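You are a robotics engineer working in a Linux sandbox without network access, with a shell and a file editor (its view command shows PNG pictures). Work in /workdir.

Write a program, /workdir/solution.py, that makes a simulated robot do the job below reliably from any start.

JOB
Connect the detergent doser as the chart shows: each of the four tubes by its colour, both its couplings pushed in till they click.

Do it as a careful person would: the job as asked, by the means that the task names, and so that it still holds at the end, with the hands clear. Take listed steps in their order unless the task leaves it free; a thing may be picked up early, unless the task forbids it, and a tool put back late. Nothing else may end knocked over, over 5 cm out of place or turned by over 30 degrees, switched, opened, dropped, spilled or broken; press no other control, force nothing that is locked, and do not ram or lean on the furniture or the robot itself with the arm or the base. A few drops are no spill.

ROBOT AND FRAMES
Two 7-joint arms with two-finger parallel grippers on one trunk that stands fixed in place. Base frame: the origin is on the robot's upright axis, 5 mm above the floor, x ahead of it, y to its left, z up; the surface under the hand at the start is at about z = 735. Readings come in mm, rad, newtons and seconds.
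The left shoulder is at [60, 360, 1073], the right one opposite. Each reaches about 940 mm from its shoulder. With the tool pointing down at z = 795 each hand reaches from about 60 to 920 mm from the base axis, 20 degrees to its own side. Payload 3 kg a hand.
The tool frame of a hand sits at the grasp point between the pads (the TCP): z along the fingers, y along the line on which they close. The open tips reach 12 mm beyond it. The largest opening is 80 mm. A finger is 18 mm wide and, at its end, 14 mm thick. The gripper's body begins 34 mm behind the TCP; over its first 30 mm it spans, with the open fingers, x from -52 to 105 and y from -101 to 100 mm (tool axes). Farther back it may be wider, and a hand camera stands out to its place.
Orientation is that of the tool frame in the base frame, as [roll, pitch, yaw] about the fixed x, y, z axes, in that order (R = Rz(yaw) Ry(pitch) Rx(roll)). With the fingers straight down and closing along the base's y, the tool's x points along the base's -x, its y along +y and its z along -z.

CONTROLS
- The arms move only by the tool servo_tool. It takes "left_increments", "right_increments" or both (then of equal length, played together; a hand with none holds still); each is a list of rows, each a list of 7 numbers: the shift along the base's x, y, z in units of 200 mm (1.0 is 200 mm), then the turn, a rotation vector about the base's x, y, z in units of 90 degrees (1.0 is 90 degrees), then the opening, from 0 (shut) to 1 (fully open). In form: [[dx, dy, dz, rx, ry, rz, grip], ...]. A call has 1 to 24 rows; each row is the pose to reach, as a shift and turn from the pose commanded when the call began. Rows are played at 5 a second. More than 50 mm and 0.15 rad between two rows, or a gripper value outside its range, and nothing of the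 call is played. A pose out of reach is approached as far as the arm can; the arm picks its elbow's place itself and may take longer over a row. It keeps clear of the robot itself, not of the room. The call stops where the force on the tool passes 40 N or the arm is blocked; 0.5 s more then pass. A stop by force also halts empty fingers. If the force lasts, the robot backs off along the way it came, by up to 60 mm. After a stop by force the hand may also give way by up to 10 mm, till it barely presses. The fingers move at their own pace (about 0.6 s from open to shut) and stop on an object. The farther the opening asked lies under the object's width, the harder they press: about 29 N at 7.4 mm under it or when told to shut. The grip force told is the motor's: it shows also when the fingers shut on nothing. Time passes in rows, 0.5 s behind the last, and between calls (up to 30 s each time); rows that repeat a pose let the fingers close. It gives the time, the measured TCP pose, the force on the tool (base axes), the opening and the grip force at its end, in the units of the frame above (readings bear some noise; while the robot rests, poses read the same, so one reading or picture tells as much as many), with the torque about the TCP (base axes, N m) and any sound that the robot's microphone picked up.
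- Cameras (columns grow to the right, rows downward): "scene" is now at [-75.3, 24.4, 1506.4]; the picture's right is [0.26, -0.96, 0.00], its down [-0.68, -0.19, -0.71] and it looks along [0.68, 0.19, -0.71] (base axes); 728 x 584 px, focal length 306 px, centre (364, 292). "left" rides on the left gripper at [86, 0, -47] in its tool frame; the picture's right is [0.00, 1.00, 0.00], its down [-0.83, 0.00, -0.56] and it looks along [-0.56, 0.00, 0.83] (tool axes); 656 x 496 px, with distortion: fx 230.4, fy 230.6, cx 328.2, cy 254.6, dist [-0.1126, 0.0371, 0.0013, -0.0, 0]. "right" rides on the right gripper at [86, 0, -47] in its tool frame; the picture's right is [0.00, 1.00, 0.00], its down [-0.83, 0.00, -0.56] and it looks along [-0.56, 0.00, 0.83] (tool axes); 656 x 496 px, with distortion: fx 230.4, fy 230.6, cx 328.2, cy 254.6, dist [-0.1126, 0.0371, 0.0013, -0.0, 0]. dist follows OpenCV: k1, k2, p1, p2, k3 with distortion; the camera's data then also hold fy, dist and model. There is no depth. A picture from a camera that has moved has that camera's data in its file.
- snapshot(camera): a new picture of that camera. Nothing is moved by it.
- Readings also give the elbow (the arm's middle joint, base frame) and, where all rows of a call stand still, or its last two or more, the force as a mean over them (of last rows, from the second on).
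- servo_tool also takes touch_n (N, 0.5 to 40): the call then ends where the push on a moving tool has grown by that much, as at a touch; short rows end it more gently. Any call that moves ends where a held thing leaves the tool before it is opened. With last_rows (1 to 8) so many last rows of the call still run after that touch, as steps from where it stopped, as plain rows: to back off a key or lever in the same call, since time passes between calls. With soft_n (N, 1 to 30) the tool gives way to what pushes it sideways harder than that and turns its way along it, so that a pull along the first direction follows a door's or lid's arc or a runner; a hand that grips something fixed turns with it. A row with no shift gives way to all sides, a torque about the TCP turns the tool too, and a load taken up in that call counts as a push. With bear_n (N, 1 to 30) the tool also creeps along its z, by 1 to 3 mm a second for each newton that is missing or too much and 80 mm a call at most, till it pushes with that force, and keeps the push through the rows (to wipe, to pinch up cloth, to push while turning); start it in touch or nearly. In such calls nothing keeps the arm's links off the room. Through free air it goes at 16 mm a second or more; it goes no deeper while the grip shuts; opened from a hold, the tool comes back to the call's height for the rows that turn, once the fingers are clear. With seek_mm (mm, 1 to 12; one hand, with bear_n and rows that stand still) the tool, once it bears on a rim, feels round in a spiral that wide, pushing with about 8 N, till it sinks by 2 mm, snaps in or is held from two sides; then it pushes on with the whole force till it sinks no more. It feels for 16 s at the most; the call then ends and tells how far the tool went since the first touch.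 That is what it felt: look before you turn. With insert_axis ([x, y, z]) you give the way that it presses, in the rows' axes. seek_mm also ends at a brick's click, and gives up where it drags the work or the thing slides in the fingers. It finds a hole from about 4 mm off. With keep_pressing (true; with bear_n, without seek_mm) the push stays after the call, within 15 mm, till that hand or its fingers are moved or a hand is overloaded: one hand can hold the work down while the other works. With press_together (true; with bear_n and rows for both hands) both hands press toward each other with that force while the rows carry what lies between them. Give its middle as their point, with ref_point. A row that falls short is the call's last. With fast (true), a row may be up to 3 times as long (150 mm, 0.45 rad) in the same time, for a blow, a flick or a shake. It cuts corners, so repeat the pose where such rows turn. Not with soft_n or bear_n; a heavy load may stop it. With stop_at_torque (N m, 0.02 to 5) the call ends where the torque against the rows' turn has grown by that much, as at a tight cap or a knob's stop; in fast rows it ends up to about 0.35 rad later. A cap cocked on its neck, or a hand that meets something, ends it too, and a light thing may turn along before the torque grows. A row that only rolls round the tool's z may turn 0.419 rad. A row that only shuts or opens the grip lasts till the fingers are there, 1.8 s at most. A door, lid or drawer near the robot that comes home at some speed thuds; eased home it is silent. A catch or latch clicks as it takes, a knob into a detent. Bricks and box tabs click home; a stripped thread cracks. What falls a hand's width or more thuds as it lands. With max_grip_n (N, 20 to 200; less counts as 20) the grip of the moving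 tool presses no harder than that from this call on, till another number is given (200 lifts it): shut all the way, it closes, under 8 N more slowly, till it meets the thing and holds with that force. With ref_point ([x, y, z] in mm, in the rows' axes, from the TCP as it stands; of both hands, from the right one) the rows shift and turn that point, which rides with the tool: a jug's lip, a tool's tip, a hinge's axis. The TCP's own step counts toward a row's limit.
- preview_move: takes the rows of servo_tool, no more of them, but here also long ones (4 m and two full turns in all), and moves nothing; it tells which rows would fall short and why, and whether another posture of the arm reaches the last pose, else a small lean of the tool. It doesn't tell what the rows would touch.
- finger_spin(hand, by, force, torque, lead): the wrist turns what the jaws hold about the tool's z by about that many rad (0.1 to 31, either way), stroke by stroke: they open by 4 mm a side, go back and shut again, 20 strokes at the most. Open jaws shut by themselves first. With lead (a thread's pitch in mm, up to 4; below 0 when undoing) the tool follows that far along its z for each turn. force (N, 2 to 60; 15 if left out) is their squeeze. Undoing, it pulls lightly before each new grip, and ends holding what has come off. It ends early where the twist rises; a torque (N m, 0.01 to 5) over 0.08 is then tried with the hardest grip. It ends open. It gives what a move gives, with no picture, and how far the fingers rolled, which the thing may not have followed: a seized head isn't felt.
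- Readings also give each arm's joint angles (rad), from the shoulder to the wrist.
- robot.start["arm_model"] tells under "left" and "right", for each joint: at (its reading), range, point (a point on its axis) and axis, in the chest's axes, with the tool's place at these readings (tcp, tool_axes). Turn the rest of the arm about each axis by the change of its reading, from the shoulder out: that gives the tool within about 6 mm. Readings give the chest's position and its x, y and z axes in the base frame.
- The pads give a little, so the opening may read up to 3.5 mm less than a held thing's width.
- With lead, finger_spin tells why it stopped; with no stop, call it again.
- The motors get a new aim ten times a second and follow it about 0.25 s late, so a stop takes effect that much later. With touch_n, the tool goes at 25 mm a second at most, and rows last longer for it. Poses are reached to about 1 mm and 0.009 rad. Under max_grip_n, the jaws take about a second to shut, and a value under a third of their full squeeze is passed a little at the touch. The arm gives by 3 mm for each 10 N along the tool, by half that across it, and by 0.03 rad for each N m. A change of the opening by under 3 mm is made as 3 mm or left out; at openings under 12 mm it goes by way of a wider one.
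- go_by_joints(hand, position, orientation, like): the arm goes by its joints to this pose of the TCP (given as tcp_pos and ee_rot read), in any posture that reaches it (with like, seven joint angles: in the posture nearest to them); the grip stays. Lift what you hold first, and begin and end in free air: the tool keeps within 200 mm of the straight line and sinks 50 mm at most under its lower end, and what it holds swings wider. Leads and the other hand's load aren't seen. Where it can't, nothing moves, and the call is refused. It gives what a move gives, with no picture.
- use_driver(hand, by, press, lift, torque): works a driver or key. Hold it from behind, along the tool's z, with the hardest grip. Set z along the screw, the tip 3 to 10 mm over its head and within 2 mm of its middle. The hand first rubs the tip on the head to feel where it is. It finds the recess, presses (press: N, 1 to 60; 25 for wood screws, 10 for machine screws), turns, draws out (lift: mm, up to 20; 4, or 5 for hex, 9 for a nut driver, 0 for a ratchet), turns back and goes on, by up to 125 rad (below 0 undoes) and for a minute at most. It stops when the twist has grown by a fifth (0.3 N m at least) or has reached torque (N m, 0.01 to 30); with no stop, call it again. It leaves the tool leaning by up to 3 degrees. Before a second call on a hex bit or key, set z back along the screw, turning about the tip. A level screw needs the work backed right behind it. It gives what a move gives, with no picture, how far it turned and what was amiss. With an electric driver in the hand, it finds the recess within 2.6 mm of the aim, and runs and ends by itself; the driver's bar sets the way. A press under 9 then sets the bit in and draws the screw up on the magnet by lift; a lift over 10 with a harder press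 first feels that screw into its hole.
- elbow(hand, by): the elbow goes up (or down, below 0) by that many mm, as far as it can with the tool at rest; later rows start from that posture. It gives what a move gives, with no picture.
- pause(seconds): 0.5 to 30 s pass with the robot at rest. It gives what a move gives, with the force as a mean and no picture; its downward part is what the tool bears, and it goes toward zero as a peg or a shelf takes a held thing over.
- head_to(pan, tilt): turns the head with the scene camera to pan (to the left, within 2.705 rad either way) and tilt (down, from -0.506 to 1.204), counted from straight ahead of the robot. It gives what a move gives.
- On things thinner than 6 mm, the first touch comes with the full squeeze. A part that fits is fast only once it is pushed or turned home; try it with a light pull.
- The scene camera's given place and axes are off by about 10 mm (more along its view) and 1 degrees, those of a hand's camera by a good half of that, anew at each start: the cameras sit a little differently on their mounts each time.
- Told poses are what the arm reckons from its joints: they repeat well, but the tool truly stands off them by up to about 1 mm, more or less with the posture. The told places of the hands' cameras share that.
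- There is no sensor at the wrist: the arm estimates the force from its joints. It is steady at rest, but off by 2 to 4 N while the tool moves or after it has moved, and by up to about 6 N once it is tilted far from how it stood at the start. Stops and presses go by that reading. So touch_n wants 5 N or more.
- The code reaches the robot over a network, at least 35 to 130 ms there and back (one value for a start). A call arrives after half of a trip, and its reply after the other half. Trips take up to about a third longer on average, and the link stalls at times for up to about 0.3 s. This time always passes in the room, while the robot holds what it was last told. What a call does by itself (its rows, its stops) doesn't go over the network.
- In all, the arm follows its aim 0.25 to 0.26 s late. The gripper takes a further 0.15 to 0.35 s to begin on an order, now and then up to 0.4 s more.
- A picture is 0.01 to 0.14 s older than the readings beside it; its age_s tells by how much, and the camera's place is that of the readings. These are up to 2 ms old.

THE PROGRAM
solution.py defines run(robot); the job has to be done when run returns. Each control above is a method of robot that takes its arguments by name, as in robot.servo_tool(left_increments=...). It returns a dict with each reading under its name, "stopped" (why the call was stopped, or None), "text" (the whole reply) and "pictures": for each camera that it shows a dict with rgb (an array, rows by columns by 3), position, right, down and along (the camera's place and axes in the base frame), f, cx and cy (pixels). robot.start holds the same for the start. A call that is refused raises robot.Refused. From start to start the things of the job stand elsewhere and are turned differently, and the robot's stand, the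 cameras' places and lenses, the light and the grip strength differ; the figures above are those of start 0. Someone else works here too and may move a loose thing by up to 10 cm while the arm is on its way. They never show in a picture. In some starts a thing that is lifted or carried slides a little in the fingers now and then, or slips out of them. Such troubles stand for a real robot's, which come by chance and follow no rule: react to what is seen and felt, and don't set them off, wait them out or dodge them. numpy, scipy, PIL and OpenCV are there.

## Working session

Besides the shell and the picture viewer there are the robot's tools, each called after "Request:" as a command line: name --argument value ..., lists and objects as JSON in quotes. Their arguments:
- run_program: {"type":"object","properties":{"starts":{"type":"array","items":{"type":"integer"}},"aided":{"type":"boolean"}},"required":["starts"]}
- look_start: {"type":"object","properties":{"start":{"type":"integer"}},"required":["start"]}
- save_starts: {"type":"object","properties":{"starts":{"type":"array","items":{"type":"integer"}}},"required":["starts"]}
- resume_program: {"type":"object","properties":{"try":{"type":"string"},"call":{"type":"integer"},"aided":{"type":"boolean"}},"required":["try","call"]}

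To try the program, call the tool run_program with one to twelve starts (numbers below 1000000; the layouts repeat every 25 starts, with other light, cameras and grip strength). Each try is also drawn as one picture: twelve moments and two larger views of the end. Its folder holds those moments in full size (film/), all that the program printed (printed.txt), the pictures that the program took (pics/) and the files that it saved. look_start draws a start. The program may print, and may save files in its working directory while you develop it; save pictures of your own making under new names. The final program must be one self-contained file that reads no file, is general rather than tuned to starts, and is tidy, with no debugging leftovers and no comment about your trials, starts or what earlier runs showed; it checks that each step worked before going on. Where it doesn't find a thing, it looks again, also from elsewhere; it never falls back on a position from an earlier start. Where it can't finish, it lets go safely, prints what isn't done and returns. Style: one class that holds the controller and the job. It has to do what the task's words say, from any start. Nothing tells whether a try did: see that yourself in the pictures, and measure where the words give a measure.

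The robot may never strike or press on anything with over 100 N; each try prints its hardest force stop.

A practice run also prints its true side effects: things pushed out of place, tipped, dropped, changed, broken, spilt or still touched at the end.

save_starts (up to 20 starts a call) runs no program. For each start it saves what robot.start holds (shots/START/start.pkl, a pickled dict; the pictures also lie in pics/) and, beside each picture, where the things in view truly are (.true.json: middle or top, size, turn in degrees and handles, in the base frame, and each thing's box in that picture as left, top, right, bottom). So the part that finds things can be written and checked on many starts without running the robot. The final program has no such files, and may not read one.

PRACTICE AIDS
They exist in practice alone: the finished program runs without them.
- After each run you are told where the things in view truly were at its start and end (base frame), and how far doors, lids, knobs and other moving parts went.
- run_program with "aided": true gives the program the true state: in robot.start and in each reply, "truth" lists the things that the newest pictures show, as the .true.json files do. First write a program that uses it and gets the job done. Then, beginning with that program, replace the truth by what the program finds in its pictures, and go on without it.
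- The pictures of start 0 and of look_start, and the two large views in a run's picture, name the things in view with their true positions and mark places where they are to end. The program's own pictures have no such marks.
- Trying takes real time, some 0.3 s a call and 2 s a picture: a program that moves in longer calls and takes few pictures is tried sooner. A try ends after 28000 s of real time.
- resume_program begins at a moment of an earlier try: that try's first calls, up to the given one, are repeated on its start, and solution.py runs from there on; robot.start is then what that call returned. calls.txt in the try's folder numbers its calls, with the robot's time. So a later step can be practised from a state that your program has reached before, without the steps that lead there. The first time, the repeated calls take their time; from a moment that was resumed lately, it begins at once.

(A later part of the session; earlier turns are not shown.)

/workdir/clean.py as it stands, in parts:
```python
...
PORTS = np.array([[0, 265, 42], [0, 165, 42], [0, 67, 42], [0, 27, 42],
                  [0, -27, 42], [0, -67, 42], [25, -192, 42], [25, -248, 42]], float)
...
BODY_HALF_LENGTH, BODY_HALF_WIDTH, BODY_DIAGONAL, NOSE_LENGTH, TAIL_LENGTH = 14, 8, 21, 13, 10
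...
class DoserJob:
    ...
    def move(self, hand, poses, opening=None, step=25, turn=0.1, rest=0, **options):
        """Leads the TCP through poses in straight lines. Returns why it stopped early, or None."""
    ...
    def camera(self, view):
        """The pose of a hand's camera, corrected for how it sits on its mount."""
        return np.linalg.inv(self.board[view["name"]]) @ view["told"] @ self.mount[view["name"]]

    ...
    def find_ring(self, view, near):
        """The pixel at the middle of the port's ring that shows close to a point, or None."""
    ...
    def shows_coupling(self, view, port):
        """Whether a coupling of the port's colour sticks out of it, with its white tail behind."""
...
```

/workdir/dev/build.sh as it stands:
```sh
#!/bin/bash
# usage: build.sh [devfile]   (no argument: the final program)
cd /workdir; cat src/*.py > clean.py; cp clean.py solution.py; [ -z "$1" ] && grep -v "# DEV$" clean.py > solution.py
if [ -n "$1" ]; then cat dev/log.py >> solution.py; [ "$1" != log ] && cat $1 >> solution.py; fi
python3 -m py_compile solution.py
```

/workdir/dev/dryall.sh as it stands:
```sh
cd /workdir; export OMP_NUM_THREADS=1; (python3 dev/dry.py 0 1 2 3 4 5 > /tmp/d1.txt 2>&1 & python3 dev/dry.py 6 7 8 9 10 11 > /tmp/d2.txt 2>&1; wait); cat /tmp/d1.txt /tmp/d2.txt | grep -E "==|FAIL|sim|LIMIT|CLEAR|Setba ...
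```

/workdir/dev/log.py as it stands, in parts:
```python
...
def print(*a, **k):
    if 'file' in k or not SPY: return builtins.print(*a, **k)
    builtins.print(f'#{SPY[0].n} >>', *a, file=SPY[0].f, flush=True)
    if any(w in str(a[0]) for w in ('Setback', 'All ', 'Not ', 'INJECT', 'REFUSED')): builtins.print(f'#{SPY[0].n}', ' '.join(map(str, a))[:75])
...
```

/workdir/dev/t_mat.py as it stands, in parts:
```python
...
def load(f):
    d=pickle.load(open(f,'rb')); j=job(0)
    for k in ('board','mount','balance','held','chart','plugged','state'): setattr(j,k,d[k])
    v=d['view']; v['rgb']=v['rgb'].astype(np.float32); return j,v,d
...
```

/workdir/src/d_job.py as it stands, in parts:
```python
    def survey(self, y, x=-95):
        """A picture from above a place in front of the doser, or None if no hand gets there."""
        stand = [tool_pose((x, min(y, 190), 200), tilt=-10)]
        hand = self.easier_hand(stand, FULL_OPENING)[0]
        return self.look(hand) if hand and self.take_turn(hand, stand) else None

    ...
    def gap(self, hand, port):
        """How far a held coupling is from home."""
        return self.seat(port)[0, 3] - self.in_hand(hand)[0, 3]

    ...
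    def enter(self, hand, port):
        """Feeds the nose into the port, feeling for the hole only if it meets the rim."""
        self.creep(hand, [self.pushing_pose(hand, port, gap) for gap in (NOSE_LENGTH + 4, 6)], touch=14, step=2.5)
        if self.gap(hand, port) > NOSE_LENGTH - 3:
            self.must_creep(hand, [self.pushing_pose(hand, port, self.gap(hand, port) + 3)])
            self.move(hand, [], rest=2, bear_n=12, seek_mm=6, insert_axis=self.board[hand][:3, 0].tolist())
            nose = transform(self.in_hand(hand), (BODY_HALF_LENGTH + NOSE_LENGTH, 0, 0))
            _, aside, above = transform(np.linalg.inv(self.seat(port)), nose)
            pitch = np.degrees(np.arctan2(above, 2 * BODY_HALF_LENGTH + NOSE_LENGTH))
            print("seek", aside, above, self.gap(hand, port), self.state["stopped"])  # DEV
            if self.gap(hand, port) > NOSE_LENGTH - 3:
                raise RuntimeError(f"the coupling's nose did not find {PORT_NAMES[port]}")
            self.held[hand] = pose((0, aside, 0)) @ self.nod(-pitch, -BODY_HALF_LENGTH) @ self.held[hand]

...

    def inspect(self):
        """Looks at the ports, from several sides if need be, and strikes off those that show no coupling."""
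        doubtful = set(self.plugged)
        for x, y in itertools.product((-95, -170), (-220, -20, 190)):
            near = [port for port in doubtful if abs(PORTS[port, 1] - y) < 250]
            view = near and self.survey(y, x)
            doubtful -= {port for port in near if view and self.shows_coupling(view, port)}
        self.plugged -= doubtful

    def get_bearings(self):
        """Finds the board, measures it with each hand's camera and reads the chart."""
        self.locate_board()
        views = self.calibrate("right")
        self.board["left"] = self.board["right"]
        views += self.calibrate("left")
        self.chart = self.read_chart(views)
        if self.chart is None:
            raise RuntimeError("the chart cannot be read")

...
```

View /tmp/a.png

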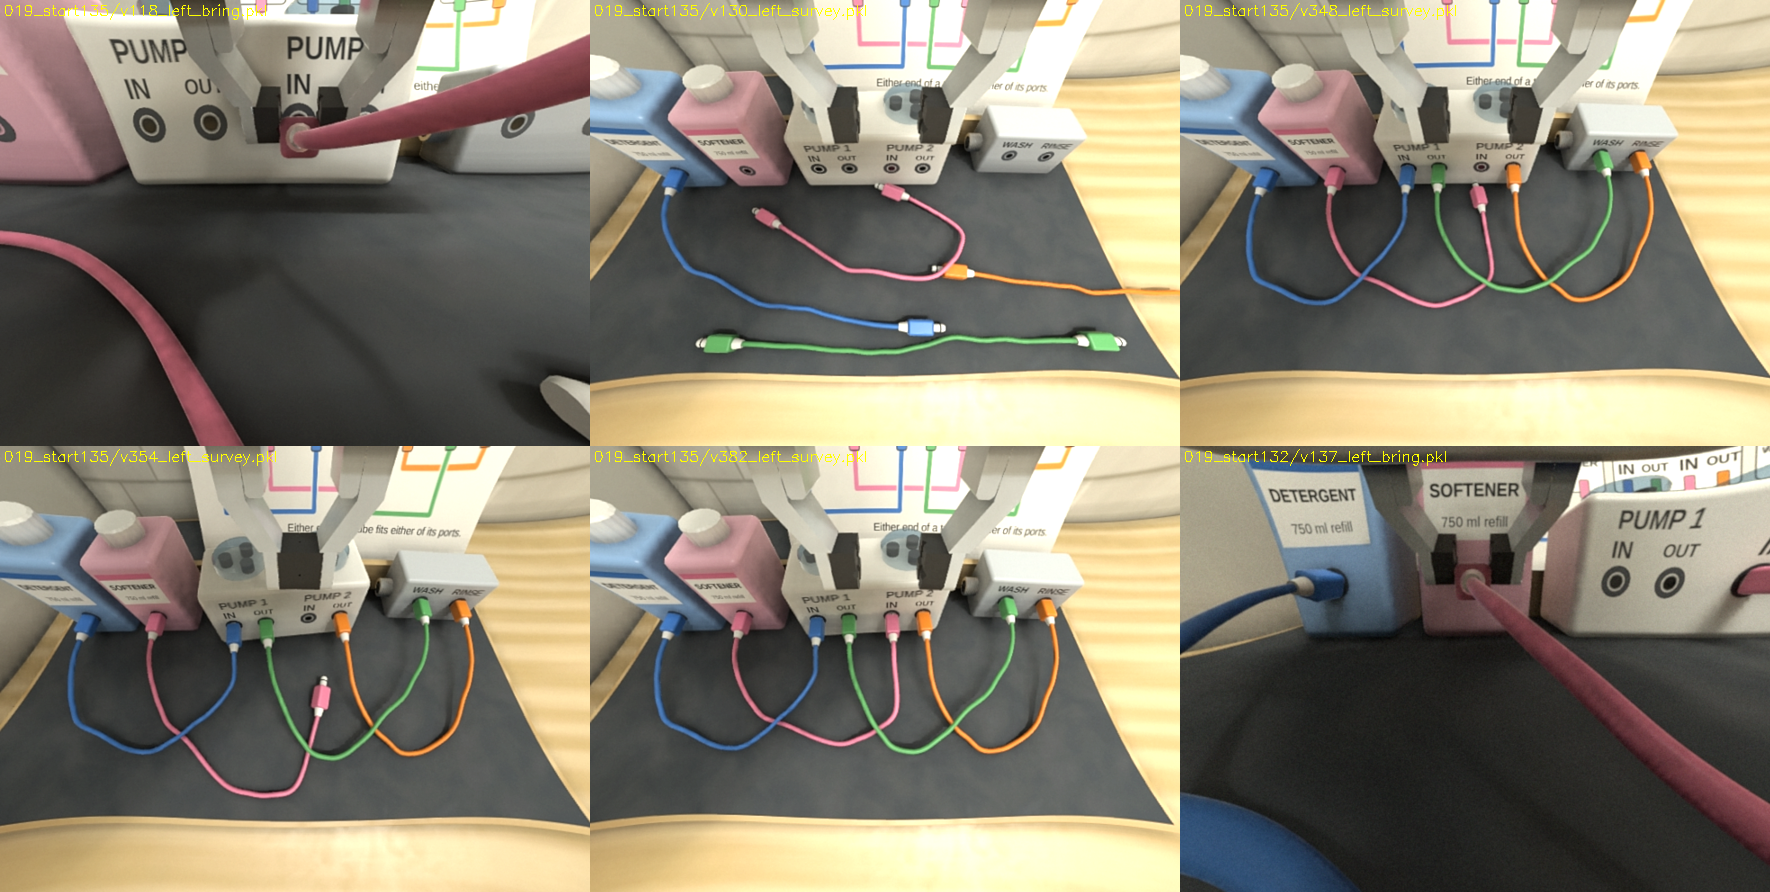

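```bash
cd /workdir && grep -h ">> seek" runs/01[1-9]_*/trace.txt | awk '{printf "%.1f %.1f %.1f ", $4,$5,$6; for(i=12;i<=18;i++) printf "%s ",$i; print $7}' | sort -k3 -n | tail -30; python3 - <<'E'
def edit(p,pairs):
    s=open(p).read()
    for a,b in pairs:
        assert s.count(a)==1,a
        s=s.replace(a,b)
    open(p,'w').write(s)
s=open('src/d_job.py').read()
a=s.index("    def inspect(self):"); b=s.index("    def get_bearings")
s=s[:a]+'''    def inspect(self):
        """Looks at the ports that clicked, from several sides if need be, and strikes off those that show empty."""
        seen = set()
        for x, y in itertools.product((-95, -170), (-220, -20, 190)):
            near = [port for port in self.plugged - seen if abs(PORTS[port, 1] - y) < 250]
            view = self.survey(y, x) if near else None
            for port in near if view else ():
                if self.shows_coupling(view, port):
                    seen.add(port)
                elif self.find_ring(view, PORTS[port]) is not None:
                    self.plugged.remove(port)

'''+s[b:]
open('src/d_job.py','w').write(s)
edit('src/d_job.py',[
("            self.move(hand, [], rest=2, bear_n=12,","            sank = self.move(hand, [], rest=2, bear_n=12,"),
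('''            if self.gap(hand, port) > NOSE_LENGTH - 3:
                raise''','''            if not sank or self.gap(hand, port) > NOSE_LENGTH - 3:
                raise'''),
])
E
dev/build.sh; cat > /tmp/t.py <<'E'
exec(open('dev/t_mat.py').read().split("if __name__")[0])
import glob,collections
c=collections.Counter()
for f in sorted(glob.glob('runs/019_start1[23][0-46-9]/v*survey.pkl')):
    j,v,d=load(f); y=j.camera(v)[1,3]
    for p in range(8):
        if abs(PORTS[p,1]-y)<250: c[(p in j.plugged,bool(j.shows_coupling(v,p)),j.find_ring(v,PORTS[p]) is not None)]+=1
print('(plugged, shows coupling, shows ring)',sorted(c.items()))
E
python3 /tmp/t.py
```

```text
3.0 -1.2 3.4 hand): it sank and bears again, or stopped
3.1 1.2 3.9 hand): it sank and bears again, or stopped
2.3 2.5 4.1 hand): it sank and bears again, or stopped
0.0 1.1 4.5 hand): it sank and bears again, or stopped
1.5 2.9 4.5 hand): it sank and bears again, or stopped
1.6 3.1 4.6 hand): it sank and bears again, or stopped
1.8 2.5 4.6 hand): it sank and bears again, or stopped
0.6 -4.2 5.0 hand): it sank and bears again, or stopped
-0.2 -6.6 5.1 hand): it sank and bears again, or stopped
-0.5 -6.8 5.7 hand): it sank and bears again, or stopped
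0.5 -5.8 6.6 hand): it sank and bears again, or stopped
-0.0 -6.0 7.6 hand): it sank and bears again, or stopped
0.1 -7.6 9.2 hand): it sank and bears again, or stopped
-7.9 -1.8 9.9 hand): it sank and bears again, or stopped
6.0 -3.5 10.0        None
7.0 -6.2 12.7        None
(plugged, shows coupling, shows ring) [((False, False, False), 2), ((False, False, True), 643), ((False, True, False), 1), ((True, False, False), 11), ((True, True, False), 402), ((True, True, True), 16)]
```

```bash
cd /workdir && dev/build.sh && awk 'length>120{print FILENAME":"FNR": "length}' solution.py; grep -n "print(\|DEV\|truth\|open(\|pickle" solution.py; bash dev/dryall.sh | grep -c "sim"; bash dev/dryall.sh | grep -E "FAIL|Setback|Not|Error"; sed -n '/def pick/,/def carry/p;/def enter/,/def route_to/p;/def connect/,$p' solution.py
```

```text
1064:                print(f"Setback: {trouble}")
1081:        print(f"Not connected: {', '.join(missing)}." if missing else "All eight couplings have clicked in.")
0
 0 TypeError: string indices must be integers, not 'str' 
 6 TypeError: string indices must be integers, not 'str'
    def pick(self, port, grip, route):
        """Grasps the coupling for a port with the hand that can carry it along route(coupling).
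        Returns the hand and that route."""
        colour = self.chart[port]

        def whole_path(coupling):
            path = self.approach(coupling, grip) + [frame @ grip for frame in route(coupling)]
            return path + self.retreat(path[-1])

        for _ in range(3):
            coupling = self.find(colour, 1 if port == self.chart.index(colour) else -1, PORTS[port, 1])
            options = []
            for skew in (0, -8, 8, -16, 16):
                path = whole_path(coupling @ pose(yaw=skew))
                hand, ease = self.easier_hand(path, RELEASE_OPENING)
                if hand and self.hand_clearance(hand, path[:3], PICK_OPENING) > 2.5:
                    options.append((ease - abs(skew) / 60, hand, skew))
                    if ease > 0.7:
                        break
            if options and self.fumbles < 3:
                break
            self.fumbles = 0
            self.rake(colour, coupling)
        else:
            raise RuntimeError(f"the {colour} coupling cannot be grasped")
        _, hand, skew = max(options)
        self.fumbles += 1
        if not self.take_turn(hand, whole_path(coupling @ pose(yaw=skew))):
            raise RuntimeError(f"there is no free way to the {colour} coupling")
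        coupling, crowded = self.confirm(hand, colour, coupling)
        coupling = coupling @ pose(yaw=skew)
        if not self.straddle(hand, coupling, grip, NARROW_OPENING + abs(skew) / 2 if crowded else PICK_OPENING):
            slid = any(self.slide_up_to(hand, coupling, grip, along) for along in (-32, -60, 40))
            # The first slide shoves the neighbours aside and may move the coupling too: it takes a new look.
            if not slid or self.fumbles == 1:
                self.set_fingers(hand, PICK_OPENING + 12 * slid)
                raise RuntimeError(f"something lay against the {colour} coupling")
        self.grasp(hand, coupling, grip, crowded)
        self.fumbles = 0
        return hand, route(coupling)

    def straddle(self, hand, coupling, grip, opening=PICK_OPENING):
        """Lowers the open fingers round a coupling. Returns whether they came down at least as far as onto a tube."""
        _, above, aim = self.approach(coupling, grip)
        self.must_creep(hand, [above], opening=opening)
        self.creep(hand, [aim], touch=9, step=3.5)
        return self.tcp(hand)[2, 3] - aim[2, 3] < 2 * TUBE_RADIUS

    def slide_up_to(self, hand, coupling, grip, along):
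        """Brings the fingers down some way along a coupling's axis and slides them to its sides, if they can."""
        low = pose((0, 0, TUBE_RADIUS)) @ coupling
        landing = low @ pose((along, 0, 0))
        path = [self.tcp(hand), pose((0, 0, 20)) @ self.tcp(hand), *self.approach(landing, grip)[1:], low @ grip]
        if self.hand_clearance(hand, path, PICK_OPENING) < 2 or self.ease(hand, self.joints(hand)[None], path) <= 0:
            return False
        self.must_creep(hand, [path[1]])
        if not self.straddle(hand, landing, grip):
            return False
        raised = self.tcp(hand)[2, 3] + 1 - path[-1][2, 3]
        return not self.creep(hand, [pose((0, 0, raised)) @ tool for tool in path[-2:]], touch=9)

    def grasp(self, hand, coupling, grip, crowded=False):
        """Shuts the fingers on the coupling between them. Where no tube can be caught along with it,
        a wider gap only means that it stands on an edge."""
        aim = coupling @ grip
        lift = self.tcp(hand)[2, 3] - aim[2, 3] + 0.5
        if lift > 1:
            self.move(hand, [pose((0, 0, lift)) @ aim])
        gap = self.set_fingers(hand, 0)
        if not 2 * BODY_HALF_WIDTH - 2.5 < gap <= (2 * BODY_HALF_WIDTH if crowded else BODY_DIAGONAL) + 1:
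            self.set_fingers(hand, PICK_OPENING)
            raise RuntimeError(f"the fingers shut to {gap} mm, which is not a coupling's width")
        raised = max(gap / 2 - BODY_HALF_WIDTH, 0)
        self.held[hand] = pose((0, 0, self.tcp(hand)[2, 3] - aim[2, 3] - raised)) @ grip

    def carry(self, hand, frames):
    def enter(self, hand, port):
        """Feeds the nose into the port, feeling for the hole only if it meets the rim."""
        self.creep(hand, [self.pushing_pose(hand, port, gap) for gap in (NOSE_LENGTH + 4, 6)], touch=14, step=2.5)
        if self.gap(hand, port) > NOSE_LENGTH - 3:
            self.must_creep(hand, [self.pushing_pose(hand, port, self.gap(hand, port) + 3)])
            sank = self.move(hand, [], rest=2, bear_n=12, seek_mm=6, insert_axis=self.board[hand][:3, 0].tolist())
            nose = transform(self.in_hand(hand), (BODY_HALF_LENGTH + NOSE_LENGTH, 0, 0))
            _, aside, above = transform(np.linalg.inv(self.seat(port)), nose)
            pitch = np.degrees(np.arctan2(above, 2 * BODY_HALF_LENGTH + NOSE_LENGTH))
            if not sank or self.gap(hand, port) > NOSE_LENGTH - 3:
                raise RuntimeError(f"the coupling's nose did not find {PORT_NAMES[port]}")
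            self.held[hand] = pose((0, aside, 0)) @ self.nod(-pitch, -BODY_HALF_LENGTH) @ self.held[hand]

    def push_home(self, hand, port):
        """Pushes until the coupling clicks: straight at first, then rocking it in case it is cocked."""
        beyond = 2
        for force, pitch, lift in PUSHES:
            if "snap" in self.sounds:
                break
            beyond = min(beyond + np.clip((force - np.linalg.norm(self.state[f"{hand}_force"])) / 3, -2, 2.5), 14)
            tool = pose((0, 0, lift - 0.1 * beyond)) @ self.pushing_pose(hand, port, -beyond, pitch)
            if self.move(hand, [tool], step=2, turn=0.03, rest=1):
                break
        self.move(hand, [self.tcp(hand)])
        return "snap" in self.sounds

    def route_to(self, port, coupling):
    def connect(self, port):
        """Plugs one port. A coupling that is in but has not clicked is left there and taken anew
        at the next try, since pulling it would drag its unit along."""
        view = self.survey(PORTS[port, 1]) if port in self.entered else None
        if view and not self.shows_coupling(view, port):
            self.entered.remove(port)
        hand = self.retake(port) if port in self.entered else self.bring(port)
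        if self.push_home(hand, port):
            self.plugged.add(port)
        self.let_go(hand)
        if port not in self.plugged:
            raise RuntimeError(f"{PORT_NAMES[port]} did not click")

    def draw_aside(self, port):
        """Slides a port's tube along its length to the right, so that the others are not laid over it."""
        x, y = BOARD_FRONT + 70, PORTS[OUT_2, 1] - TUBE_SPAN - 40
        hand, route = self.pick(port, self.grip_for(port), lambda coupling: [
            self.lifted(coupling, 35), pose((x, y, 35), -90), self.lying((x, y + 12, -90))])
        self.carry(hand, route[:-1])
        self.lay_down(hand, x, y + 12, -90)

    def inspect(self):
        """Looks at the ports that clicked, from several sides if need be, and strikes off those that show empty."""
        seen = set()
        for x, y in itertools.product((-95, -170), (-220, -20, 190)):
            near = [port for port in self.plugged - seen if abs(PORTS[port, 1] - y) < 250]
            view = self.survey(y, x) if near else None
            for port in near if view else ():
                if self.shows_coupling(view, port):
                    seen.add(port)
                elif self.find_ring(view, PORTS[port]) is not None:
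                    self.plugged.remove(port)

    def get_bearings(self):
        """Finds the board, measures it with each hand's camera and reads the chart."""
        self.locate_board()
        views = self.calibrate("right")
        self.board["left"] = self.board["right"]
        views += self.calibrate("left")
        self.chart = self.read_chart(views)
        if self.chart is None:
            raise RuntimeError("the chart cannot be read")

    def attempt(self, step, *arguments, tries=3):
        """Runs a step until it works, freeing the hands before each new try. Once the arms have twice
        met something on a way that should be free, the room is not as measured and they only park."""
        for _ in range(tries):
            if self.collisions >= 2 and step != self.park:
                break
            try:
                for hand in HANDS:
                    self.free_hand(hand)
                step(*arguments)
                return True
            except (RuntimeError, ValueError, self.robot.Refused) as trouble:
                print(f"Setback: {trouble}")
        return False

    def run(self):
        if self.attempt(self.get_bearings):
            self.attempt(self.connect, DETERGENT, tries=8)
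            self.attempt(self.draw_aside, RINSE)
            for _ in range(3):
                for port in PLUGGING_ORDER:
                    if port not in self.plugged:
                        self.attempt(self.connect, port, tries=6)
                self.attempt(self.inspect)
                if len(self.plugged) == len(PORTS):
                    break
        for hand in HANDS:
            self.attempt(self.park, hand)
        missing = [name for port, name in enumerate(PORT_NAMES) if port not in self.plugged]
        print(f"Not connected: {', '.join(missing)}." if missing else "All eight couplings have clicked in.")


def run(robot):
    DoserJob(robot).run()
```

```bash
cd /workdir && tail -22 /tmp/d1.txt | cut -c1-160; grep -n "def " dev/dry.py
```

```text
                                                          ~~~~~~~~~~^^^^^^
  File "/workdir/clean.py", line 983, in bring
    hand, route = self.pick(port, self.grip_for(port), lambda coupling: self.route_to(port, coupling))
                  ~~~~~~~~~^^^^^^^^^^^^^^^^^^^^^^^^^^^^^^^^^^^^^^^^^^^^^^^^^^^^^^^^^^^^^^^^^^^^^^^^^^^
  File "/workdir/clean.py", line 826, in pick
    coupling, crowded = self.confirm(hand, colour, coupling)
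                        ~~~~~~~~~~~~^^^^^^^^^^^^^^^^^^^^^^^^
  File "/workdir/dev/dry.py", line 42, in confirm
    r=super().confirm(hand,colour,coupling); s.cur=(colour,s.which(colour,coupling)); return r
  File "/workdir/clean.py", line 728, in confirm
    return frame, self.sample(view, self.other_tubes(view, colour), around).sum() > 20
                  ~~~~~~~~~~~^^^^^^^^^^^^^^^^^^^^^^^^^^^^^^^^^^^^^^^^^^^^^^
  File "/workdir/clean.py", line 418, in sample
    pixels = self.project(view, np.squeeze(grid), camera).astype(np.float32)
             ~~~~~~~~~~~~^^^^^^^^^^^^^^^^^^^^^^^^^^^^^^^^
  File "/workdir/clean.py", line 406, in project
    local = transform(np.linalg.inv(self.camera(view) if camera is None else camera), points)
                                    ~~~~~~~~~~~^^^^^^
  File "/workdir/clean.py", line 403, in camera
    return np.linalg.inv(self.board[view["name"]]) @ view["told"] @ self.mount[view["name"]]
                                    ~~~~^^^^^^^^
TypeError: string indices must be integers, not 'str'
5:    def __init__(s,i):
7:    def set(s,h,q):
10:    def go_by_joints(s,hand,position,orientation,like):
14:    def servo_tool(s,**kw):
27:    def setup(s,i):
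30:    def locate_board(s): s.board={h:true_board(s.i) for h in HANDS}
31:    def calibrate(s,h): return []
32:    def read_chart(s,v): return ('blue','pink','blue','green','pink','orange','green','orange')
33:    def look(s,h): return h
34:    def tail_rise(s,*a): return 0
35:    def masks(s,v): return {c:0 for c in HUES}
36:    def shows_coupling(s,*a): return True
37:    def loose_couplings(s,view,colour):
40:    def which(s,colour,f): return int(np.argmin([np.linalg.norm(g[:3,3]-f[:3,3]) for g in s.c[colour]]))
41:    def confirm(s,hand,colour,coupling):
43:    def rake(s,colour,coupling):
46:    def carry(s,hand,frames,**kw):
53:    def let_go(s,hand):
```

```bash
cd /workdir && sed -i '35a\    def sample(s,*a): return np.zeros((2,2))' dev/dry.py && bash dev/dryall.sh | cut -c1-70; dev/build.sh; md5sum solution.py; cp solution.py /tmp/final_v1.py
```

```text
 0    sim 325 calls 149 hops 46 cpu 9 
 1    sim 331 calls 152 hops 49 cpu 9 
 2    sim 323 calls 148 hops 45 cpu 9 
 3    sim 342 calls 157 hops 54 cpu 9 
 4    sim 316 calls 145 hops 42 cpu 9 
 5    sim 323 calls 148 hops 45 cpu 10 
 6    sim 327 calls 150 hops 47 cpu 9 
 7    CLEAR swing left 1    sim 342 calls 157 hops 54 cpu 9 
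 8    sim 321 calls 147 hops 44 cpu 9 
 9    sim 319 calls 146 hops 43 cpu 9 
 10    sim 348 calls 160 hops 57 cpu 9 
 11    sim 329 calls 151 hops 48 cpu 9
d6d03e5fda24335cf98158736860c4d8  solution.py
```

Request:
run_program --starts '[12,13,14,15,16,17,18,19,20,21,22,23]'

```text
start 12: the program ran to its end; ended at 432 s after 221 calls; force stops 0; side effects: none; picture: runs/020_start12/film.png
truly, at the start (base frame, mm): green tube middle [537.0, 185.0, 753.0]; green coupling middle [529.0, 397.0, 758.0], turned -95.0 degrees; green coupling middle [545.0, -27.0, 758.0], turned -129.0 degrees; blue tube middle [582.0, 247.0, 753.0]; blue coupling middle [574.0, 459.0, 758.0], turned -107.0 degrees; blue coupling middle [590.0, 34.0, 758.0], turned -104.0 degrees; orange tube middle [631.0, 189.0, 753.0]; orange coupling middle [623.0, 401.0, 758.0], turned -93.0 degrees; orange coupling middle [639.0, -24.0, 758.0], turned -113.0 degrees; pink tube middle [676.0, 250.0, 753.0]; pink coupling middle [668.0, 463.0, 758.0], turned -107.0 degrees; pink coupling middle [683.0, 38.0, 758.0], turned -104.0 degrees; inlet block middle [803.0, 20.0, 789.0], turned -88.0 degrees; dosing pump middle [782.0, 239.0, 804.0], turned -88.0 degrees; tube chart middle [942.0, 160.0, 882.0], turned -88.0 degrees
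truly, at the end (base frame, mm): green tube middle [646.0, 152.0, 779.0]; green coupling middle [732.0, 264.0, 792.0], turned -162.0 degrees; green coupling middle [765.0, 46.0, 792.0], turned -80.0 degrees; blue tube middle [621.0, 403.0, 772.0]; blue coupling middle [722.0, 502.0, 791.0], turned 90.0 degrees; blue coupling middle [730.0, 304.0, 792.0], turned 141.0 degrees; orange tube middle [645.0, 76.0, 771.0]; orange coupling middle [736.0, 170.0, 792.0], turned 3.0 degrees; orange coupling middle [767.0, -10.0, 792.0], turned -117.0 degrees; pink tube middle [628.0, 290.0, 772.0]; pink coupling middle [726.0, 402.0, 791.0], turned -88.0 degrees; pink coupling middle [733.0, 210.0, 792.0], turned -128.0 degrees
All eight couplings have clicked in.

start 13: the program ran to its end; ended at 491 s after 255 calls; force stops 0; side effects: none; picture: runs/020_start13/film.png
truly, at the start (base frame, mm): green tube middle [480.0, 193.0, 749.0]; green coupling middle [477.0, 406.0, 754.0], turned -96.0 degrees; green coupling middle [482.0, -19.0, 754.0], turned -131.0 degrees; blue tube middle [526.0, 254.0, 749.0]; blue coupling middle [523.0, 466.0, 754.0], turned -109.0 degrees; blue coupling middle [528.0, 41.0, 754.0], turned -105.0 degrees; orange tube middle [574.0, 194.0, 749.0]; orange coupling middle [571.0, 407.0, 754.0], turned -95.0 degrees; orange coupling middle [576.0, -18.0, 754.0], turned -115.0 degrees; pink tube middle [620.0, 255.0, 749.0]; pink coupling middle [617.0, 467.0, 754.0], turned -109.0 degrees; pink coupling middle [622.0, 42.0, 754.0], turned -105.0 degrees; inlet block middle [741.0, 21.0, 785.0], turned -89.0 degrees; tube chart middle [884.0, 158.0, 878.0], turned -89.0 degrees; softener canister middle [724.0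, 406.0, 817.0], turned -89.0 degrees; dosing pump middle [726.0, 241.0, 800.0], turned -89.0 degrees
truly, at the end (base frame, mm): green tube middle [587.0, 156.0, 774.0]; green coupling middle [677.0, 267.0, 788.0], turned -10.0 degrees; green coupling middle [703.0, 48.0, 788.0], turned -88.0 degrees; blue tube middle [569.0, 412.0, 768.0]; blue coupling middle [673.0, 505.0, 788.0], turned 89.0 degrees; blue coupling middle [676.0, 307.0, 788.0], turned 172.0 degrees; orange tube middle [584.0, 81.0, 767.0]; orange coupling middle [676.0, 173.0, 788.0], turned -6.0 degrees; orange coupling middle [704.0, -7.0, 788.0], turned 162.0 degrees; pink tube middle [571.0, 309.0, 766.0]; pink coupling middle [675.0, 405.0, 788.0], turned -8.0 degrees; pink coupling middle [677.0, 213.0, 788.0], turned 176.0 degrees
Setback: the green coupling sits askew in the fingers
Setback: something lay against the green coupling
All eight couplings have clicked in.

start 14: the program ran to its end; ended at 413 s after 216 calls; force stops 0; side effects: none; picture: runs/020_start14/film.png
truly, at the start (base frame, mm): green tube middle [525.0, 121.0, 758.0]; green coupling middle [548.0, 333.0, 763.0], turned -103.0 degrees; green coupling middle [502.0, -90.0, 763.0], turned -137.0 degrees; blue tube middle [579.0, 176.0, 758.0]; blue coupling middle [601.0, 387.0, 763.0], turned -115.0 degrees; blue coupling middle [555.0, -35.0, 763.0], turned -112.0 degrees; orange tube middle [619.0, 111.0, 758.0]; orange coupling middle [642.0, 322.0, 763.0], turned -102.0 degrees; orange coupling middle [596.0, -100.0, 763.0], turned -122.0 degrees; pink tube middle [672.0, 166.0, 758.0]; pink coupling middle [695.0, 377.0, 763.0], turned -115.0 degrees; pink coupling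 middle [649.0, -45.0, 763.0], turned -112.0 degrees; softener canister middle [794.0, 303.0, 826.0], turned -96.0 degrees; detergent canister middle [804.0, 403.0, 826.0], turned -96.0 degrees
truly, at the end (base frame, mm): green tube middle [628.0, 72.0, 782.0]; green coupling middle [730.0, 171.0, 797.0], turned 49.0 degrees; green coupling middle [731.0, -49.0, 797.0], turned -96.0 degrees; blue tube middle [639.0, 325.0, 778.0]; blue coupling middle [754.0, 408.0, 796.0], turned 82.0 degrees; blue coupling middle [733.0, 211.0, 797.0], turned 153.0 degrees; orange tube middle [615.0, -2.0, 776.0]; orange coupling middle [719.0, 78.0, 797.0], turned 3.0 degrees; orange coupling middle [724.0, -105.0, 797.0], turned -24.0 degrees; pink tube middle [629.0, 228.0, 775.0]; pink coupling middle [745.0, 309.0, 797.0], turned -13.0 degrees; pink coupling middle [722.0, 118.0, 796.0], turned -161.0 degrees
All eight couplings have clicked in.

start 15: the program ran to its end; ended at 434 s after 220 calls; force stops 0; side effects: none; picture: runs/020_start15/film.png
truly, at the start (base frame, mm): green tube middle [523.0, 100.0, 748.0]; green coupling middle [513.0, 313.0, 752.0], turned -94.0 degrees; green coupling middle [532.0, -112.0, 752.0], turned -129.0 degrees; blue tube middle [567.0, 162.0, 748.0]; blue coupling middle [557.0, 375.0, 752.0], turned -107.0 degrees; blue coupling middle [577.0, -50.0, 752.0], turned -104.0 degrees; orange tube middle [617.0, 105.0, 748.0]; orange coupling middle [607.0, 317.0, 752.0], turned -93.0 degrees; orange coupling middle [626.0, -108.0, 752.0], turned -113.0 degrees; pink tube middle [661.0, 167.0, 748.0]; pink coupling middle [651.0, 379.0, 752.0], turned -107.0 degrees; pink coupling middle [671.0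, -46.0, 752.0], turned -103.0 degrees; inlet block middle [790.0, -63.0, 783.0], turned -87.0 degrees; dosing pump middle [767.0, 156.0, 798.0], turned -87.0 degrees; tube chart middle [928.0, 79.0, 877.0], turned -87.0 degrees; doser work board middle [755.0, 171.0, 764.0], turned -87.0 degrees
truly, at the end (base frame, mm): green tube middle [631.0, 67.0, 772.0]; green coupling middle [716.0, 181.0, 786.0], turned -163.0 degrees; green coupling middle [751.0, -37.0, 786.0], turned -86.0 degrees; blue tube middle [605.0, 319.0, 767.0]; blue coupling middle [705.0, 419.0, 786.0], turned 91.0 degrees; blue coupling middle [715.0, 221.0, 786.0], turned -144.0 degrees; orange tube middle [631.0, -8.0, 765.0]; orange coupling middle [721.0, 87.0, 786.0], turned 25.0 degrees; orange coupling middle [755.0, -93.0, 786.0], turned -103.0 degrees; pink tube middle [610.0, 216.0, 765.0]; pink coupling middle [710.0, 319.0, 786.0], turned 18.0 degrees; pink coupling middle [719.0, 127.0, 786.0], turned 166.0 degrees
All eight couplings have clicked in.

start 16: the program ran to its end; ended at 417 s after 217 calls; force stops 0; side effects: none; picture: runs/020_start16/film.png
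truly, at the start (base frame, mm): green tube middle [546.0, 120.0, 756.0]; green coupling middle [561.0, 332.0, 761.0], turned -99.0 degrees; green coupling middle [531.0, -92.0, 761.0], turned -122.0 degrees; blue tube middle [597.0, 176.0, 756.0]; blue coupling middle [612.0, 388.0, 761.0], turned -111.0 degrees; blue coupling middle [582.0, -36.0, 761.0], turned -109.0 degrees; orange tube middle [640.0, 113.0, 756.0]; orange coupling middle [655.0, 325.0, 761.0], turned -99.0 degrees; orange coupling middle [625.0, -99.0, 761.0], turned -115.0 degrees; pink tube middle [691.0, 170.0, 756.0]; pink coupling middle [706.0, 382.0, 761.0], turned -111.0 degrees; pink coupling middle [676.0, -42.0, 761.0], turned -108.0 degrees; inlet block middle [793.0, -73.0, 792.0], turned -94.0 degrees; softener canister middle [807.0, 312.0, 824.0], turned -94.0 degrees; detergent canister middle [814.0, 412.0, 824.0], turned -94.0 degrees; dosing pump middle [796.0, 147.0, 807.0], turned -94.0 degrees
truly, at the end (base frame, mm): green tube middle [651.0, 74.0, 781.0]; green coupling middle [749.0, 178.0, 795.0], turned 46.0 degrees; green coupling middle [758.0, -43.0, 795.0], turned -92.0 degrees; blue tube middle [653.0, 328.0, 777.0]; blue coupling middle [765.0, 415.0, 795.0], turned 84.0 degrees; blue coupling middle [750.0, 218.0, 795.0], turned 146.0 degrees; orange tube middle [642.0, -1.0, 774.0]; orange coupling middle [742.0, 84.0, 795.0], turned -21.0 degrees; orange coupling middle [754.0, -98.0, 795.0], turned -145.0 degrees; pink tube middle [647.0, 229.0, 774.0]; pink coupling middle [758.0, 315.0, 795.0], turned -32.0 degrees; pink coupling middle [745.0, 124.0, 795.0], turned -169.0 degrees
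All eight couplings have clicked in.

start 17: the program ran to its end; ended at 485 s after 242 calls; force stops 0; side effects: none; picture: runs/020_start17/film.png
truly, at the start (base frame, mm): green tube middle [553.0, 112.0, 746.0]; green coupling middle [556.0, 325.0, 751.0], turned -98.0 degrees; green coupling middle [549.0, -100.0, 751.0], turned -132.0 degrees; blue tube middle [601.0, 171.0, 746.0]; blue coupling middle [604.0, 384.0, 751.0], turned -110.0 degrees; blue coupling middle [597.0, -41.0, 751.0], turned -107.0 degrees; orange tube middle [647.0, 111.0, 746.0]; orange coupling middle [650.0, 323.0, 751.0], turned -96.0 degrees; orange coupling middle [643.0, -102.0, 751.0], turned -116.0 degrees; pink tube middle [695.0, 170.0, 746.0]; pink coupling middle [698.0, 382.0, 751.0], turned -110.0 degrees; pink coupling middle [691.0, -43.0, 751.0], turned -107.0 degrees; inlet block middle [809.0, -67.0, 782.0], turned -91.0 degrees; tube chart middle [956.0, 66.0, 875.0], turned -91.0 degrees; dosing pump middle [800.0, 153.0, 797.0], turned -91.0 degrees; detergent canister middle [805.0, 418.0, 814.0], turned -91.0 degrees
truly, at the end (base frame, mm): green tube middle [659.0, 73.0, 771.0]; green coupling middle [751.0, 181.0, 785.0], turned 26.0 degrees; green coupling middle [773.0, -39.0, 785.0], turned -91.0 degrees; blue tube middle [649.0, 326.0, 765.0]; blue coupling middle [755.0, 419.0, 785.0], turned 87.0 degrees; blue coupling middle [752.0, 221.0, 785.0], turned 156.0 degrees; orange tube middle [653.0, -3.0, 764.0]; orange coupling middle [749.0, 87.0, 785.0], turned 1.0 degrees; orange coupling middle [771.0, -95.0, 785.0], turned -84.0 degrees; pink tube middle [650.0, 216.0, 764.0]; pink coupling middle [754.0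, 319.0, 785.0], turned -89.0 degrees; pink coupling middle [751.0, 127.0, 785.0], turned -153.0 degrees
Setback: the pink coupling sits askew in the fingers
All eight couplings have clicked in.

start 18: the program ran to its end; ended at 418 s after 223 calls; force stops 0; side effects: none; picture: runs/020_start18/film.png
truly, at the start (base frame, mm): green tube middle [474.0, 142.0, 759.0]; green coupling middle [458.0, 354.0, 764.0], turned -93.0 degrees; green coupling middle [490.0, -70.0, 764.0], turned -127.0 degrees; blue tube middle [516.0, 206.0, 759.0]; blue coupling middle [500.0, 417.0, 764.0], turned -105.0 degrees; blue coupling middle [532.0, -6.0, 764.0], turned -102.0 degrees; orange tube middle [568.0, 149.0, 759.0]; orange coupling middle [551.0, 361.0, 764.0], turned -91.0 degrees; orange coupling middle [583.0, -63.0, 764.0], turned -111.0 degrees; pink tube middle [610.0, 213.0, 759.0]; pink coupling middle [594.0, 425.0, 764.0], turned -105.0 degrees; pink coupling middle [626.0, 1.0, 764.0], turned -102.0 degrees; inlet block middle [746.0, -13.0, 795.0], turned -86.0 degrees; detergent canister middle [697.0, 470.0, 827.0], turned -86.0 degrees; softener canister middle [704.0, 370.0, 827.0], turned -86.0 degrees; tube chart middle [879.0, 133.0, 888.0], turned -86.0 degrees
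truly, at the end (base frame, mm): green tube middle [584.0, 113.0, 783.0]; green coupling middle [666.0, 229.0, 798.0], turned -38.0 degrees; green coupling middle [707.0, 12.0, 798.0], turned -85.0 degrees; blue tube middle [549.0, 363.0, 779.0]; blue coupling middle [646.0, 466.0, 798.0], turned 93.0 degrees; blue coupling middle [663.0, 269.0, 798.0], turned 135.0 degrees; orange tube middle [585.0, 37.0, 777.0]; orange coupling middle [672.0, 135.0, 798.0], turned 17.0 degrees; orange coupling middle [711.0, -44.0, 798.0], turned 173.0 degrees; pink tube middle [558.0, 265.0, 776.0]; pink coupling middle [655.0, 366.0, 798.0], turned 12.0 degrees; pink coupling middle [670.0, 175.0, 798.0], turned -178.0 degrees
All eight couplings have clicked in.

start 19: the program ran to its end; ended at 454 s after 230 calls; force stops 0; side effects: none; picture: runs/020_start19/film.png
truly, at the start (base frame, mm): green tube middle [482.0, 71.0, 754.0]; green coupling middle [515.0, 281.0, 759.0], turned -106.0 degrees; green coupling middle [448.0, -139.0, 759.0], turned -140.0 degrees; blue tube middle [537.0, 123.0, 754.0]; blue coupling middle [571.0, 333.0, 759.0], turned -118.0 degrees; blue coupling middle [504.0, -87.0, 759.0], turned -115.0 degrees; orange tube middle [575.0, 56.0, 754.0]; orange coupling middle [608.0, 266.0, 759.0], turned -105.0 degrees; orange coupling middle [541.0, -153.0, 759.0], turned -124.0 degrees; pink tube middle [630.0, 108.0, 754.0]; pink coupling middle [663.0, 318.0, 759.0], turned -118.0 degrees; pink coupling middle [597.0, -101.0, 759.0], turned -115.0 degrees; inlet block middle [710.0, -142.0, 790.0], turned -99.0 degrees; tube chart middle [874.0, -31.0, 884.0], turned -99.0 degrees; dosing pump middle [732.0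, 77.0, 805.0], turned -99.0 degrees; detergent canister middle [774.0, 339.0, 822.0], turned -99.0 degrees
truly, at the end (base frame, mm): green tube middle [582.0, 18.0, 779.0]; green coupling middle [688.0, 111.0, 793.0], turned 7.0 degrees; green coupling middle [678.0, -109.0, 793.0], turned -98.0 degrees; blue tube middle [606.0, 269.0, 774.0]; blue coupling middle [724.0, 347.0, 793.0], turned 79.0 degrees; blue coupling middle [694.0, 151.0, 793.0], turned 137.0 degrees; orange tube middle [566.0, -57.0, 772.0]; orange coupling middle [674.0, 18.0, 793.0], turned 7.0 degrees; orange coupling middle [670.0, -164.0, 793.0], turned -158.0 degrees; pink tube middle [591.0, 166.0, 772.0]; pink coupling middle [710.0, 248.0, 793.0], turned -17.0 degrees; pink coupling middle [679.0, 58.0, 793.0], turned 153.0 degrees
All eight couplings have clicked in.

start 20: the program ran to its end; ended at 413 s after 216 calls; force stops 0; side effects: none; picture: runs/020_start20/film.png
truly, at the start (base frame, mm): green tube middle [468.0, 150.0, 761.0]; green coupling middle [480.0, 362.0, 765.0], turned -100.0 degrees; green coupling middle [455.0, -62.0, 765.0], turned -135.0 degrees; blue tube middle [518.0, 207.0, 761.0]; blue coupling middle [530.0, 419.0, 765.0], turned -113.0 degrees; blue coupling middle [506.0, -5.0, 765.0], turned -109.0 degrees; orange tube middle [562.0, 145.0, 761.0]; orange coupling middle [574.0, 357.0, 765.0], turned -99.0 degrees; orange coupling middle [549.0, -67.0, 765.0], turned -119.0 degrees; pink tube middle [612.0, 202.0, 761.0]; pink coupling middle [624.0, 414.0, 765.0], turned -113.0 degrees; pink coupling middle [599.0, -10.0, 765.0], turned -109.0 degrees; inlet block middle [716.0, -40.0, 796.0], turned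 -93.0 degrees; tube chart middle [868.0, 87.0, 890.0], turned -93.0 degrees; dosing pump middle [717.0, 181.0, 812.0], turned -93.0 degrees; softener canister middle [726.0, 345.0, 828.0], turned -93.0 degrees
truly, at the end (base frame, mm): green tube middle [572.0, 106.0, 785.0]; green coupling middle [668.0, 211.0, 800.0], turned 159.0 degrees; green coupling middle [681.0, -10.0, 799.0], turned -93.0 degrees; blue tube middle [571.0, 360.0, 781.0]; blue coupling middle [681.0, 448.0, 799.0], turned 85.0 degrees; blue coupling middle [671.0, 251.0, 799.0], turned 160.0 degrees; orange tube middle [564.0, 31.0, 779.0]; orange coupling middle [664.0, 117.0, 799.0], turned 2.0 degrees; orange coupling middle [678.0, -65.0, 799.0], turned 140.0 degrees; pink tube middle [566.0, 261.0, 778.0]; pink coupling middle [676.0, 348.0, 799.0], turned -20.0 degrees; pink coupling middle [666.0, 157.0, 799.0], turned 173.0 degrees
All eight couplings have clicked in.

start 21: the program ran to its end; ended at 459 s after 225 calls; force stops 0; side effects: none; picture: runs/020_start21/film.png
truly, at the start (base frame, mm): green tube middle [518.0, 132.0, 747.0]; green coupling middle [498.0, 343.0, 751.0], turned -92.0 degrees; green coupling middle [538.0, -80.0, 751.0], turned -126.0 degrees; blue tube middle [559.0, 196.0, 747.0]; blue coupling middle [539.0, 407.0, 751.0], turned -104.0 degrees; blue coupling middle [579.0, -16.0, 751.0], turned -101.0 degrees; orange tube middle [612.0, 141.0, 747.0]; orange coupling middle [592.0, 352.0, 751.0], turned -90.0 degrees; orange coupling middle [632.0, -71.0, 751.0], turned -110.0 degrees; pink tube middle [653.0, 205.0, 747.0]; pink coupling middle [633.0, 416.0, 751.0], turned -104.0 degrees; pink coupling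 middle [673.0, -7.0, 751.0], turned -101.0 degrees; inlet block middle [793.0, -18.0, 782.0], turned -85.0 degrees; dosing pump middle [760.0, 200.0, 798.0], turned -85.0 degrees
truly, at the end (base frame, mm): green tube middle [628.0, 105.0, 772.0]; green coupling middle [707.0, 222.0, 785.0], turned 27.0 degrees; green coupling middle [753.0, 6.0, 785.0], turned -84.0 degrees; blue tube middle [590.0, 355.0, 766.0]; blue coupling middle [686.0, 459.0, 785.0], turned 94.0 degrees; blue coupling middle [705.0, 262.0, 785.0], turned 137.0 degrees; orange tube middle [631.0, 29.0, 764.0]; orange coupling middle [717.0, 128.0, 785.0], turned 34.0 degrees; orange coupling middle [758.0, -50.0, 785.0], turned -122.0 degrees; pink tube middle [603.0, 242.0, 765.0]; pink coupling middle [695.0, 359.0, 785.0], turned -84.0 degrees; pink coupling middle [713.0, 168.0, 785.0], turned -117.0 degrees
All eight couplings have clicked in.

start 22: the program ran to its end; ended at 417 s after 220 calls; force stops 0; side effects: none; picture: runs/020_start22/film.png
truly, at the start (base frame, mm): green tube middle [477.0, 78.0, 754.0]; green coupling middle [476.0, 290.0, 759.0], turned -97.0 degrees; green coupling middle [477.0, -135.0, 759.0], turned -131.0 degrees; blue tube middle [524.0, 138.0, 754.0]; blue coupling middle [523.0, 350.0, 759.0], turned -109.0 degrees; blue coupling middle [524.0, -75.0, 759.0], turned -106.0 degrees; orange tube middle [571.0, 78.0, 754.0]; orange coupling middle [570.0, 290.0, 759.0], turned -95.0 degrees; orange coupling middle [571.0, -135.0, 759.0], turned -115.0 degrees; pink tube middle [618.0, 138.0, 754.0]; pink coupling middle [617.0, 350.0, 759.0], turned -109.0 degrees; pink coupling middle [618.0, -75.0, 759.0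], turned -106.0 degrees; inlet block middle [737.0, -97.0, 790.0], turned -90.0 degrees; detergent canister middle [723.0, 388.0, 822.0], turned -90.0 degrees; softener canister middle [723.0, 288.0, 822.0], turned -90.0 degrees; dosing pump middle [724.0, 123.0, 805.0], turned -90.0 degrees
truly, at the end (base frame, mm): green tube middle [584.0, 40.0, 779.0]; green coupling middle [674.0, 150.0, 793.0], turned -35.0 degrees; green coupling middle [699.0, -69.0, 793.0], turned -89.0 degrees; blue tube middle [568.0, 293.0, 774.0]; blue coupling middle [674.0, 388.0, 793.0], turned 88.0 degrees; blue coupling middle [673.0, 190.0, 793.0], turned -170.0 degrees; orange tube middle [580.0, -36.0, 772.0]; orange coupling middle [674.0, 56.0, 793.0], turned 49.0 degrees; orange coupling middle [700.0, -125.0, 793.0], turned -123.0 degrees; pink tube middle [569.0, 193.0, 771.0]; pink coupling middle [673.0, 288.0, 793.0], turned 0.0 degrees; pink coupling middle [674.0, 96.0, 793.0], turned 158.0 degrees
All eight couplings have clicked in.

start 23: the program ran to its end; ended at 450 s after 233 calls; force stops 0; side effects: none; picture: runs/020_start23/film.png
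truly, at the start (base frame, mm): green tube middle [525.0, 120.0, 762.0]; green coupling middle [551.0, 331.0, 767.0], turned -104.0 degrees; green coupling middle [499.0, -91.0, 767.0], turned -138.0 degrees; blue tube middle [579.0, 174.0, 762.0]; blue coupling middle [605.0, 385.0, 767.0], turned -116.0 degrees; blue coupling middle [553.0, -37.0, 767.0], turned -113.0 degrees; orange tube middle [618.0, 108.0, 762.0]; orange coupling middle [644.0, 319.0, 767.0], turned -103.0 degrees; orange coupling middle [592.0, -102.0, 767.0], turned -122.0 degrees; pink tube middle [672.0, 162.0, 762.0]; pink coupling middle [698.0, 373.0, 767.0], turned -116.0 degrees; pink coupling middle [646.0, -49.0, 767.0], turned -113.0 degrees; softener canister middle [795.0, 298.0, 830.0], turned -97.0 degrees; detergent canister middle [808.0, 397.0, 830.0], turned -97.0 degrees; inlet block middle [761.0, -85.0, 798.0], turned -97.0 degrees; dosing pump middle [775.0, 134.0, 813.0], turned -97.0 degrees
truly, at the end (base frame, mm): green tube middle [627.0, 70.0, 787.0]; green coupling middle [729.0, 167.0, 801.0], turned 2.0 degrees; green coupling middle [728.0, -53.0, 801.0], turned -97.0 degrees; blue tube middle [642.0, 322.0, 781.0]; blue coupling middle [758.0, 403.0, 801.0], turned 82.0 degrees; blue coupling middle [734.0, 207.0, 801.0], turned 162.0 degrees; orange tube middle [614.0, -5.0, 780.0]; orange coupling middle [719.0, 74.0, 801.0], turned 11.0 degrees; orange coupling middle [721.0, -109.0, 801.0], turned 173.0 degrees; pink tube middle [631.0, 209.0, 781.0]; pink coupling middle [746.0, 304.0, 800.0], turned -97.0 degrees; pink coupling middle [722.0, 114.0, 801.0], turned -139.0 degrees
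All eight couplings have clicked in.
```

```bash
cd /workdir && md5sum solution.py /tmp/final_v1.py && wc -l solution.py && ls runs | tail -15 && ls runs/020_start13 && cat runs/020_start13/printed.txt
```

```text
d6d03e5fda24335cf98158736860c4d8  solution.py
d6d03e5fda24335cf98158736860c4d8  /tmp/final_v1.py
1085 solution.py
019_start132
019_start134
019_start135
020_start12
020_start13
020_start14
020_start15
020_start16
020_start17
020_start18
020_start19
020_start20
020_start21
020_start22
020_start23
calls.txt
film
film.png
pics
printed.txt
solution.py
Setback: the green coupling sits askew in the fingers
Setback: something lay against the green coupling
All eight couplings have clicked in.
```

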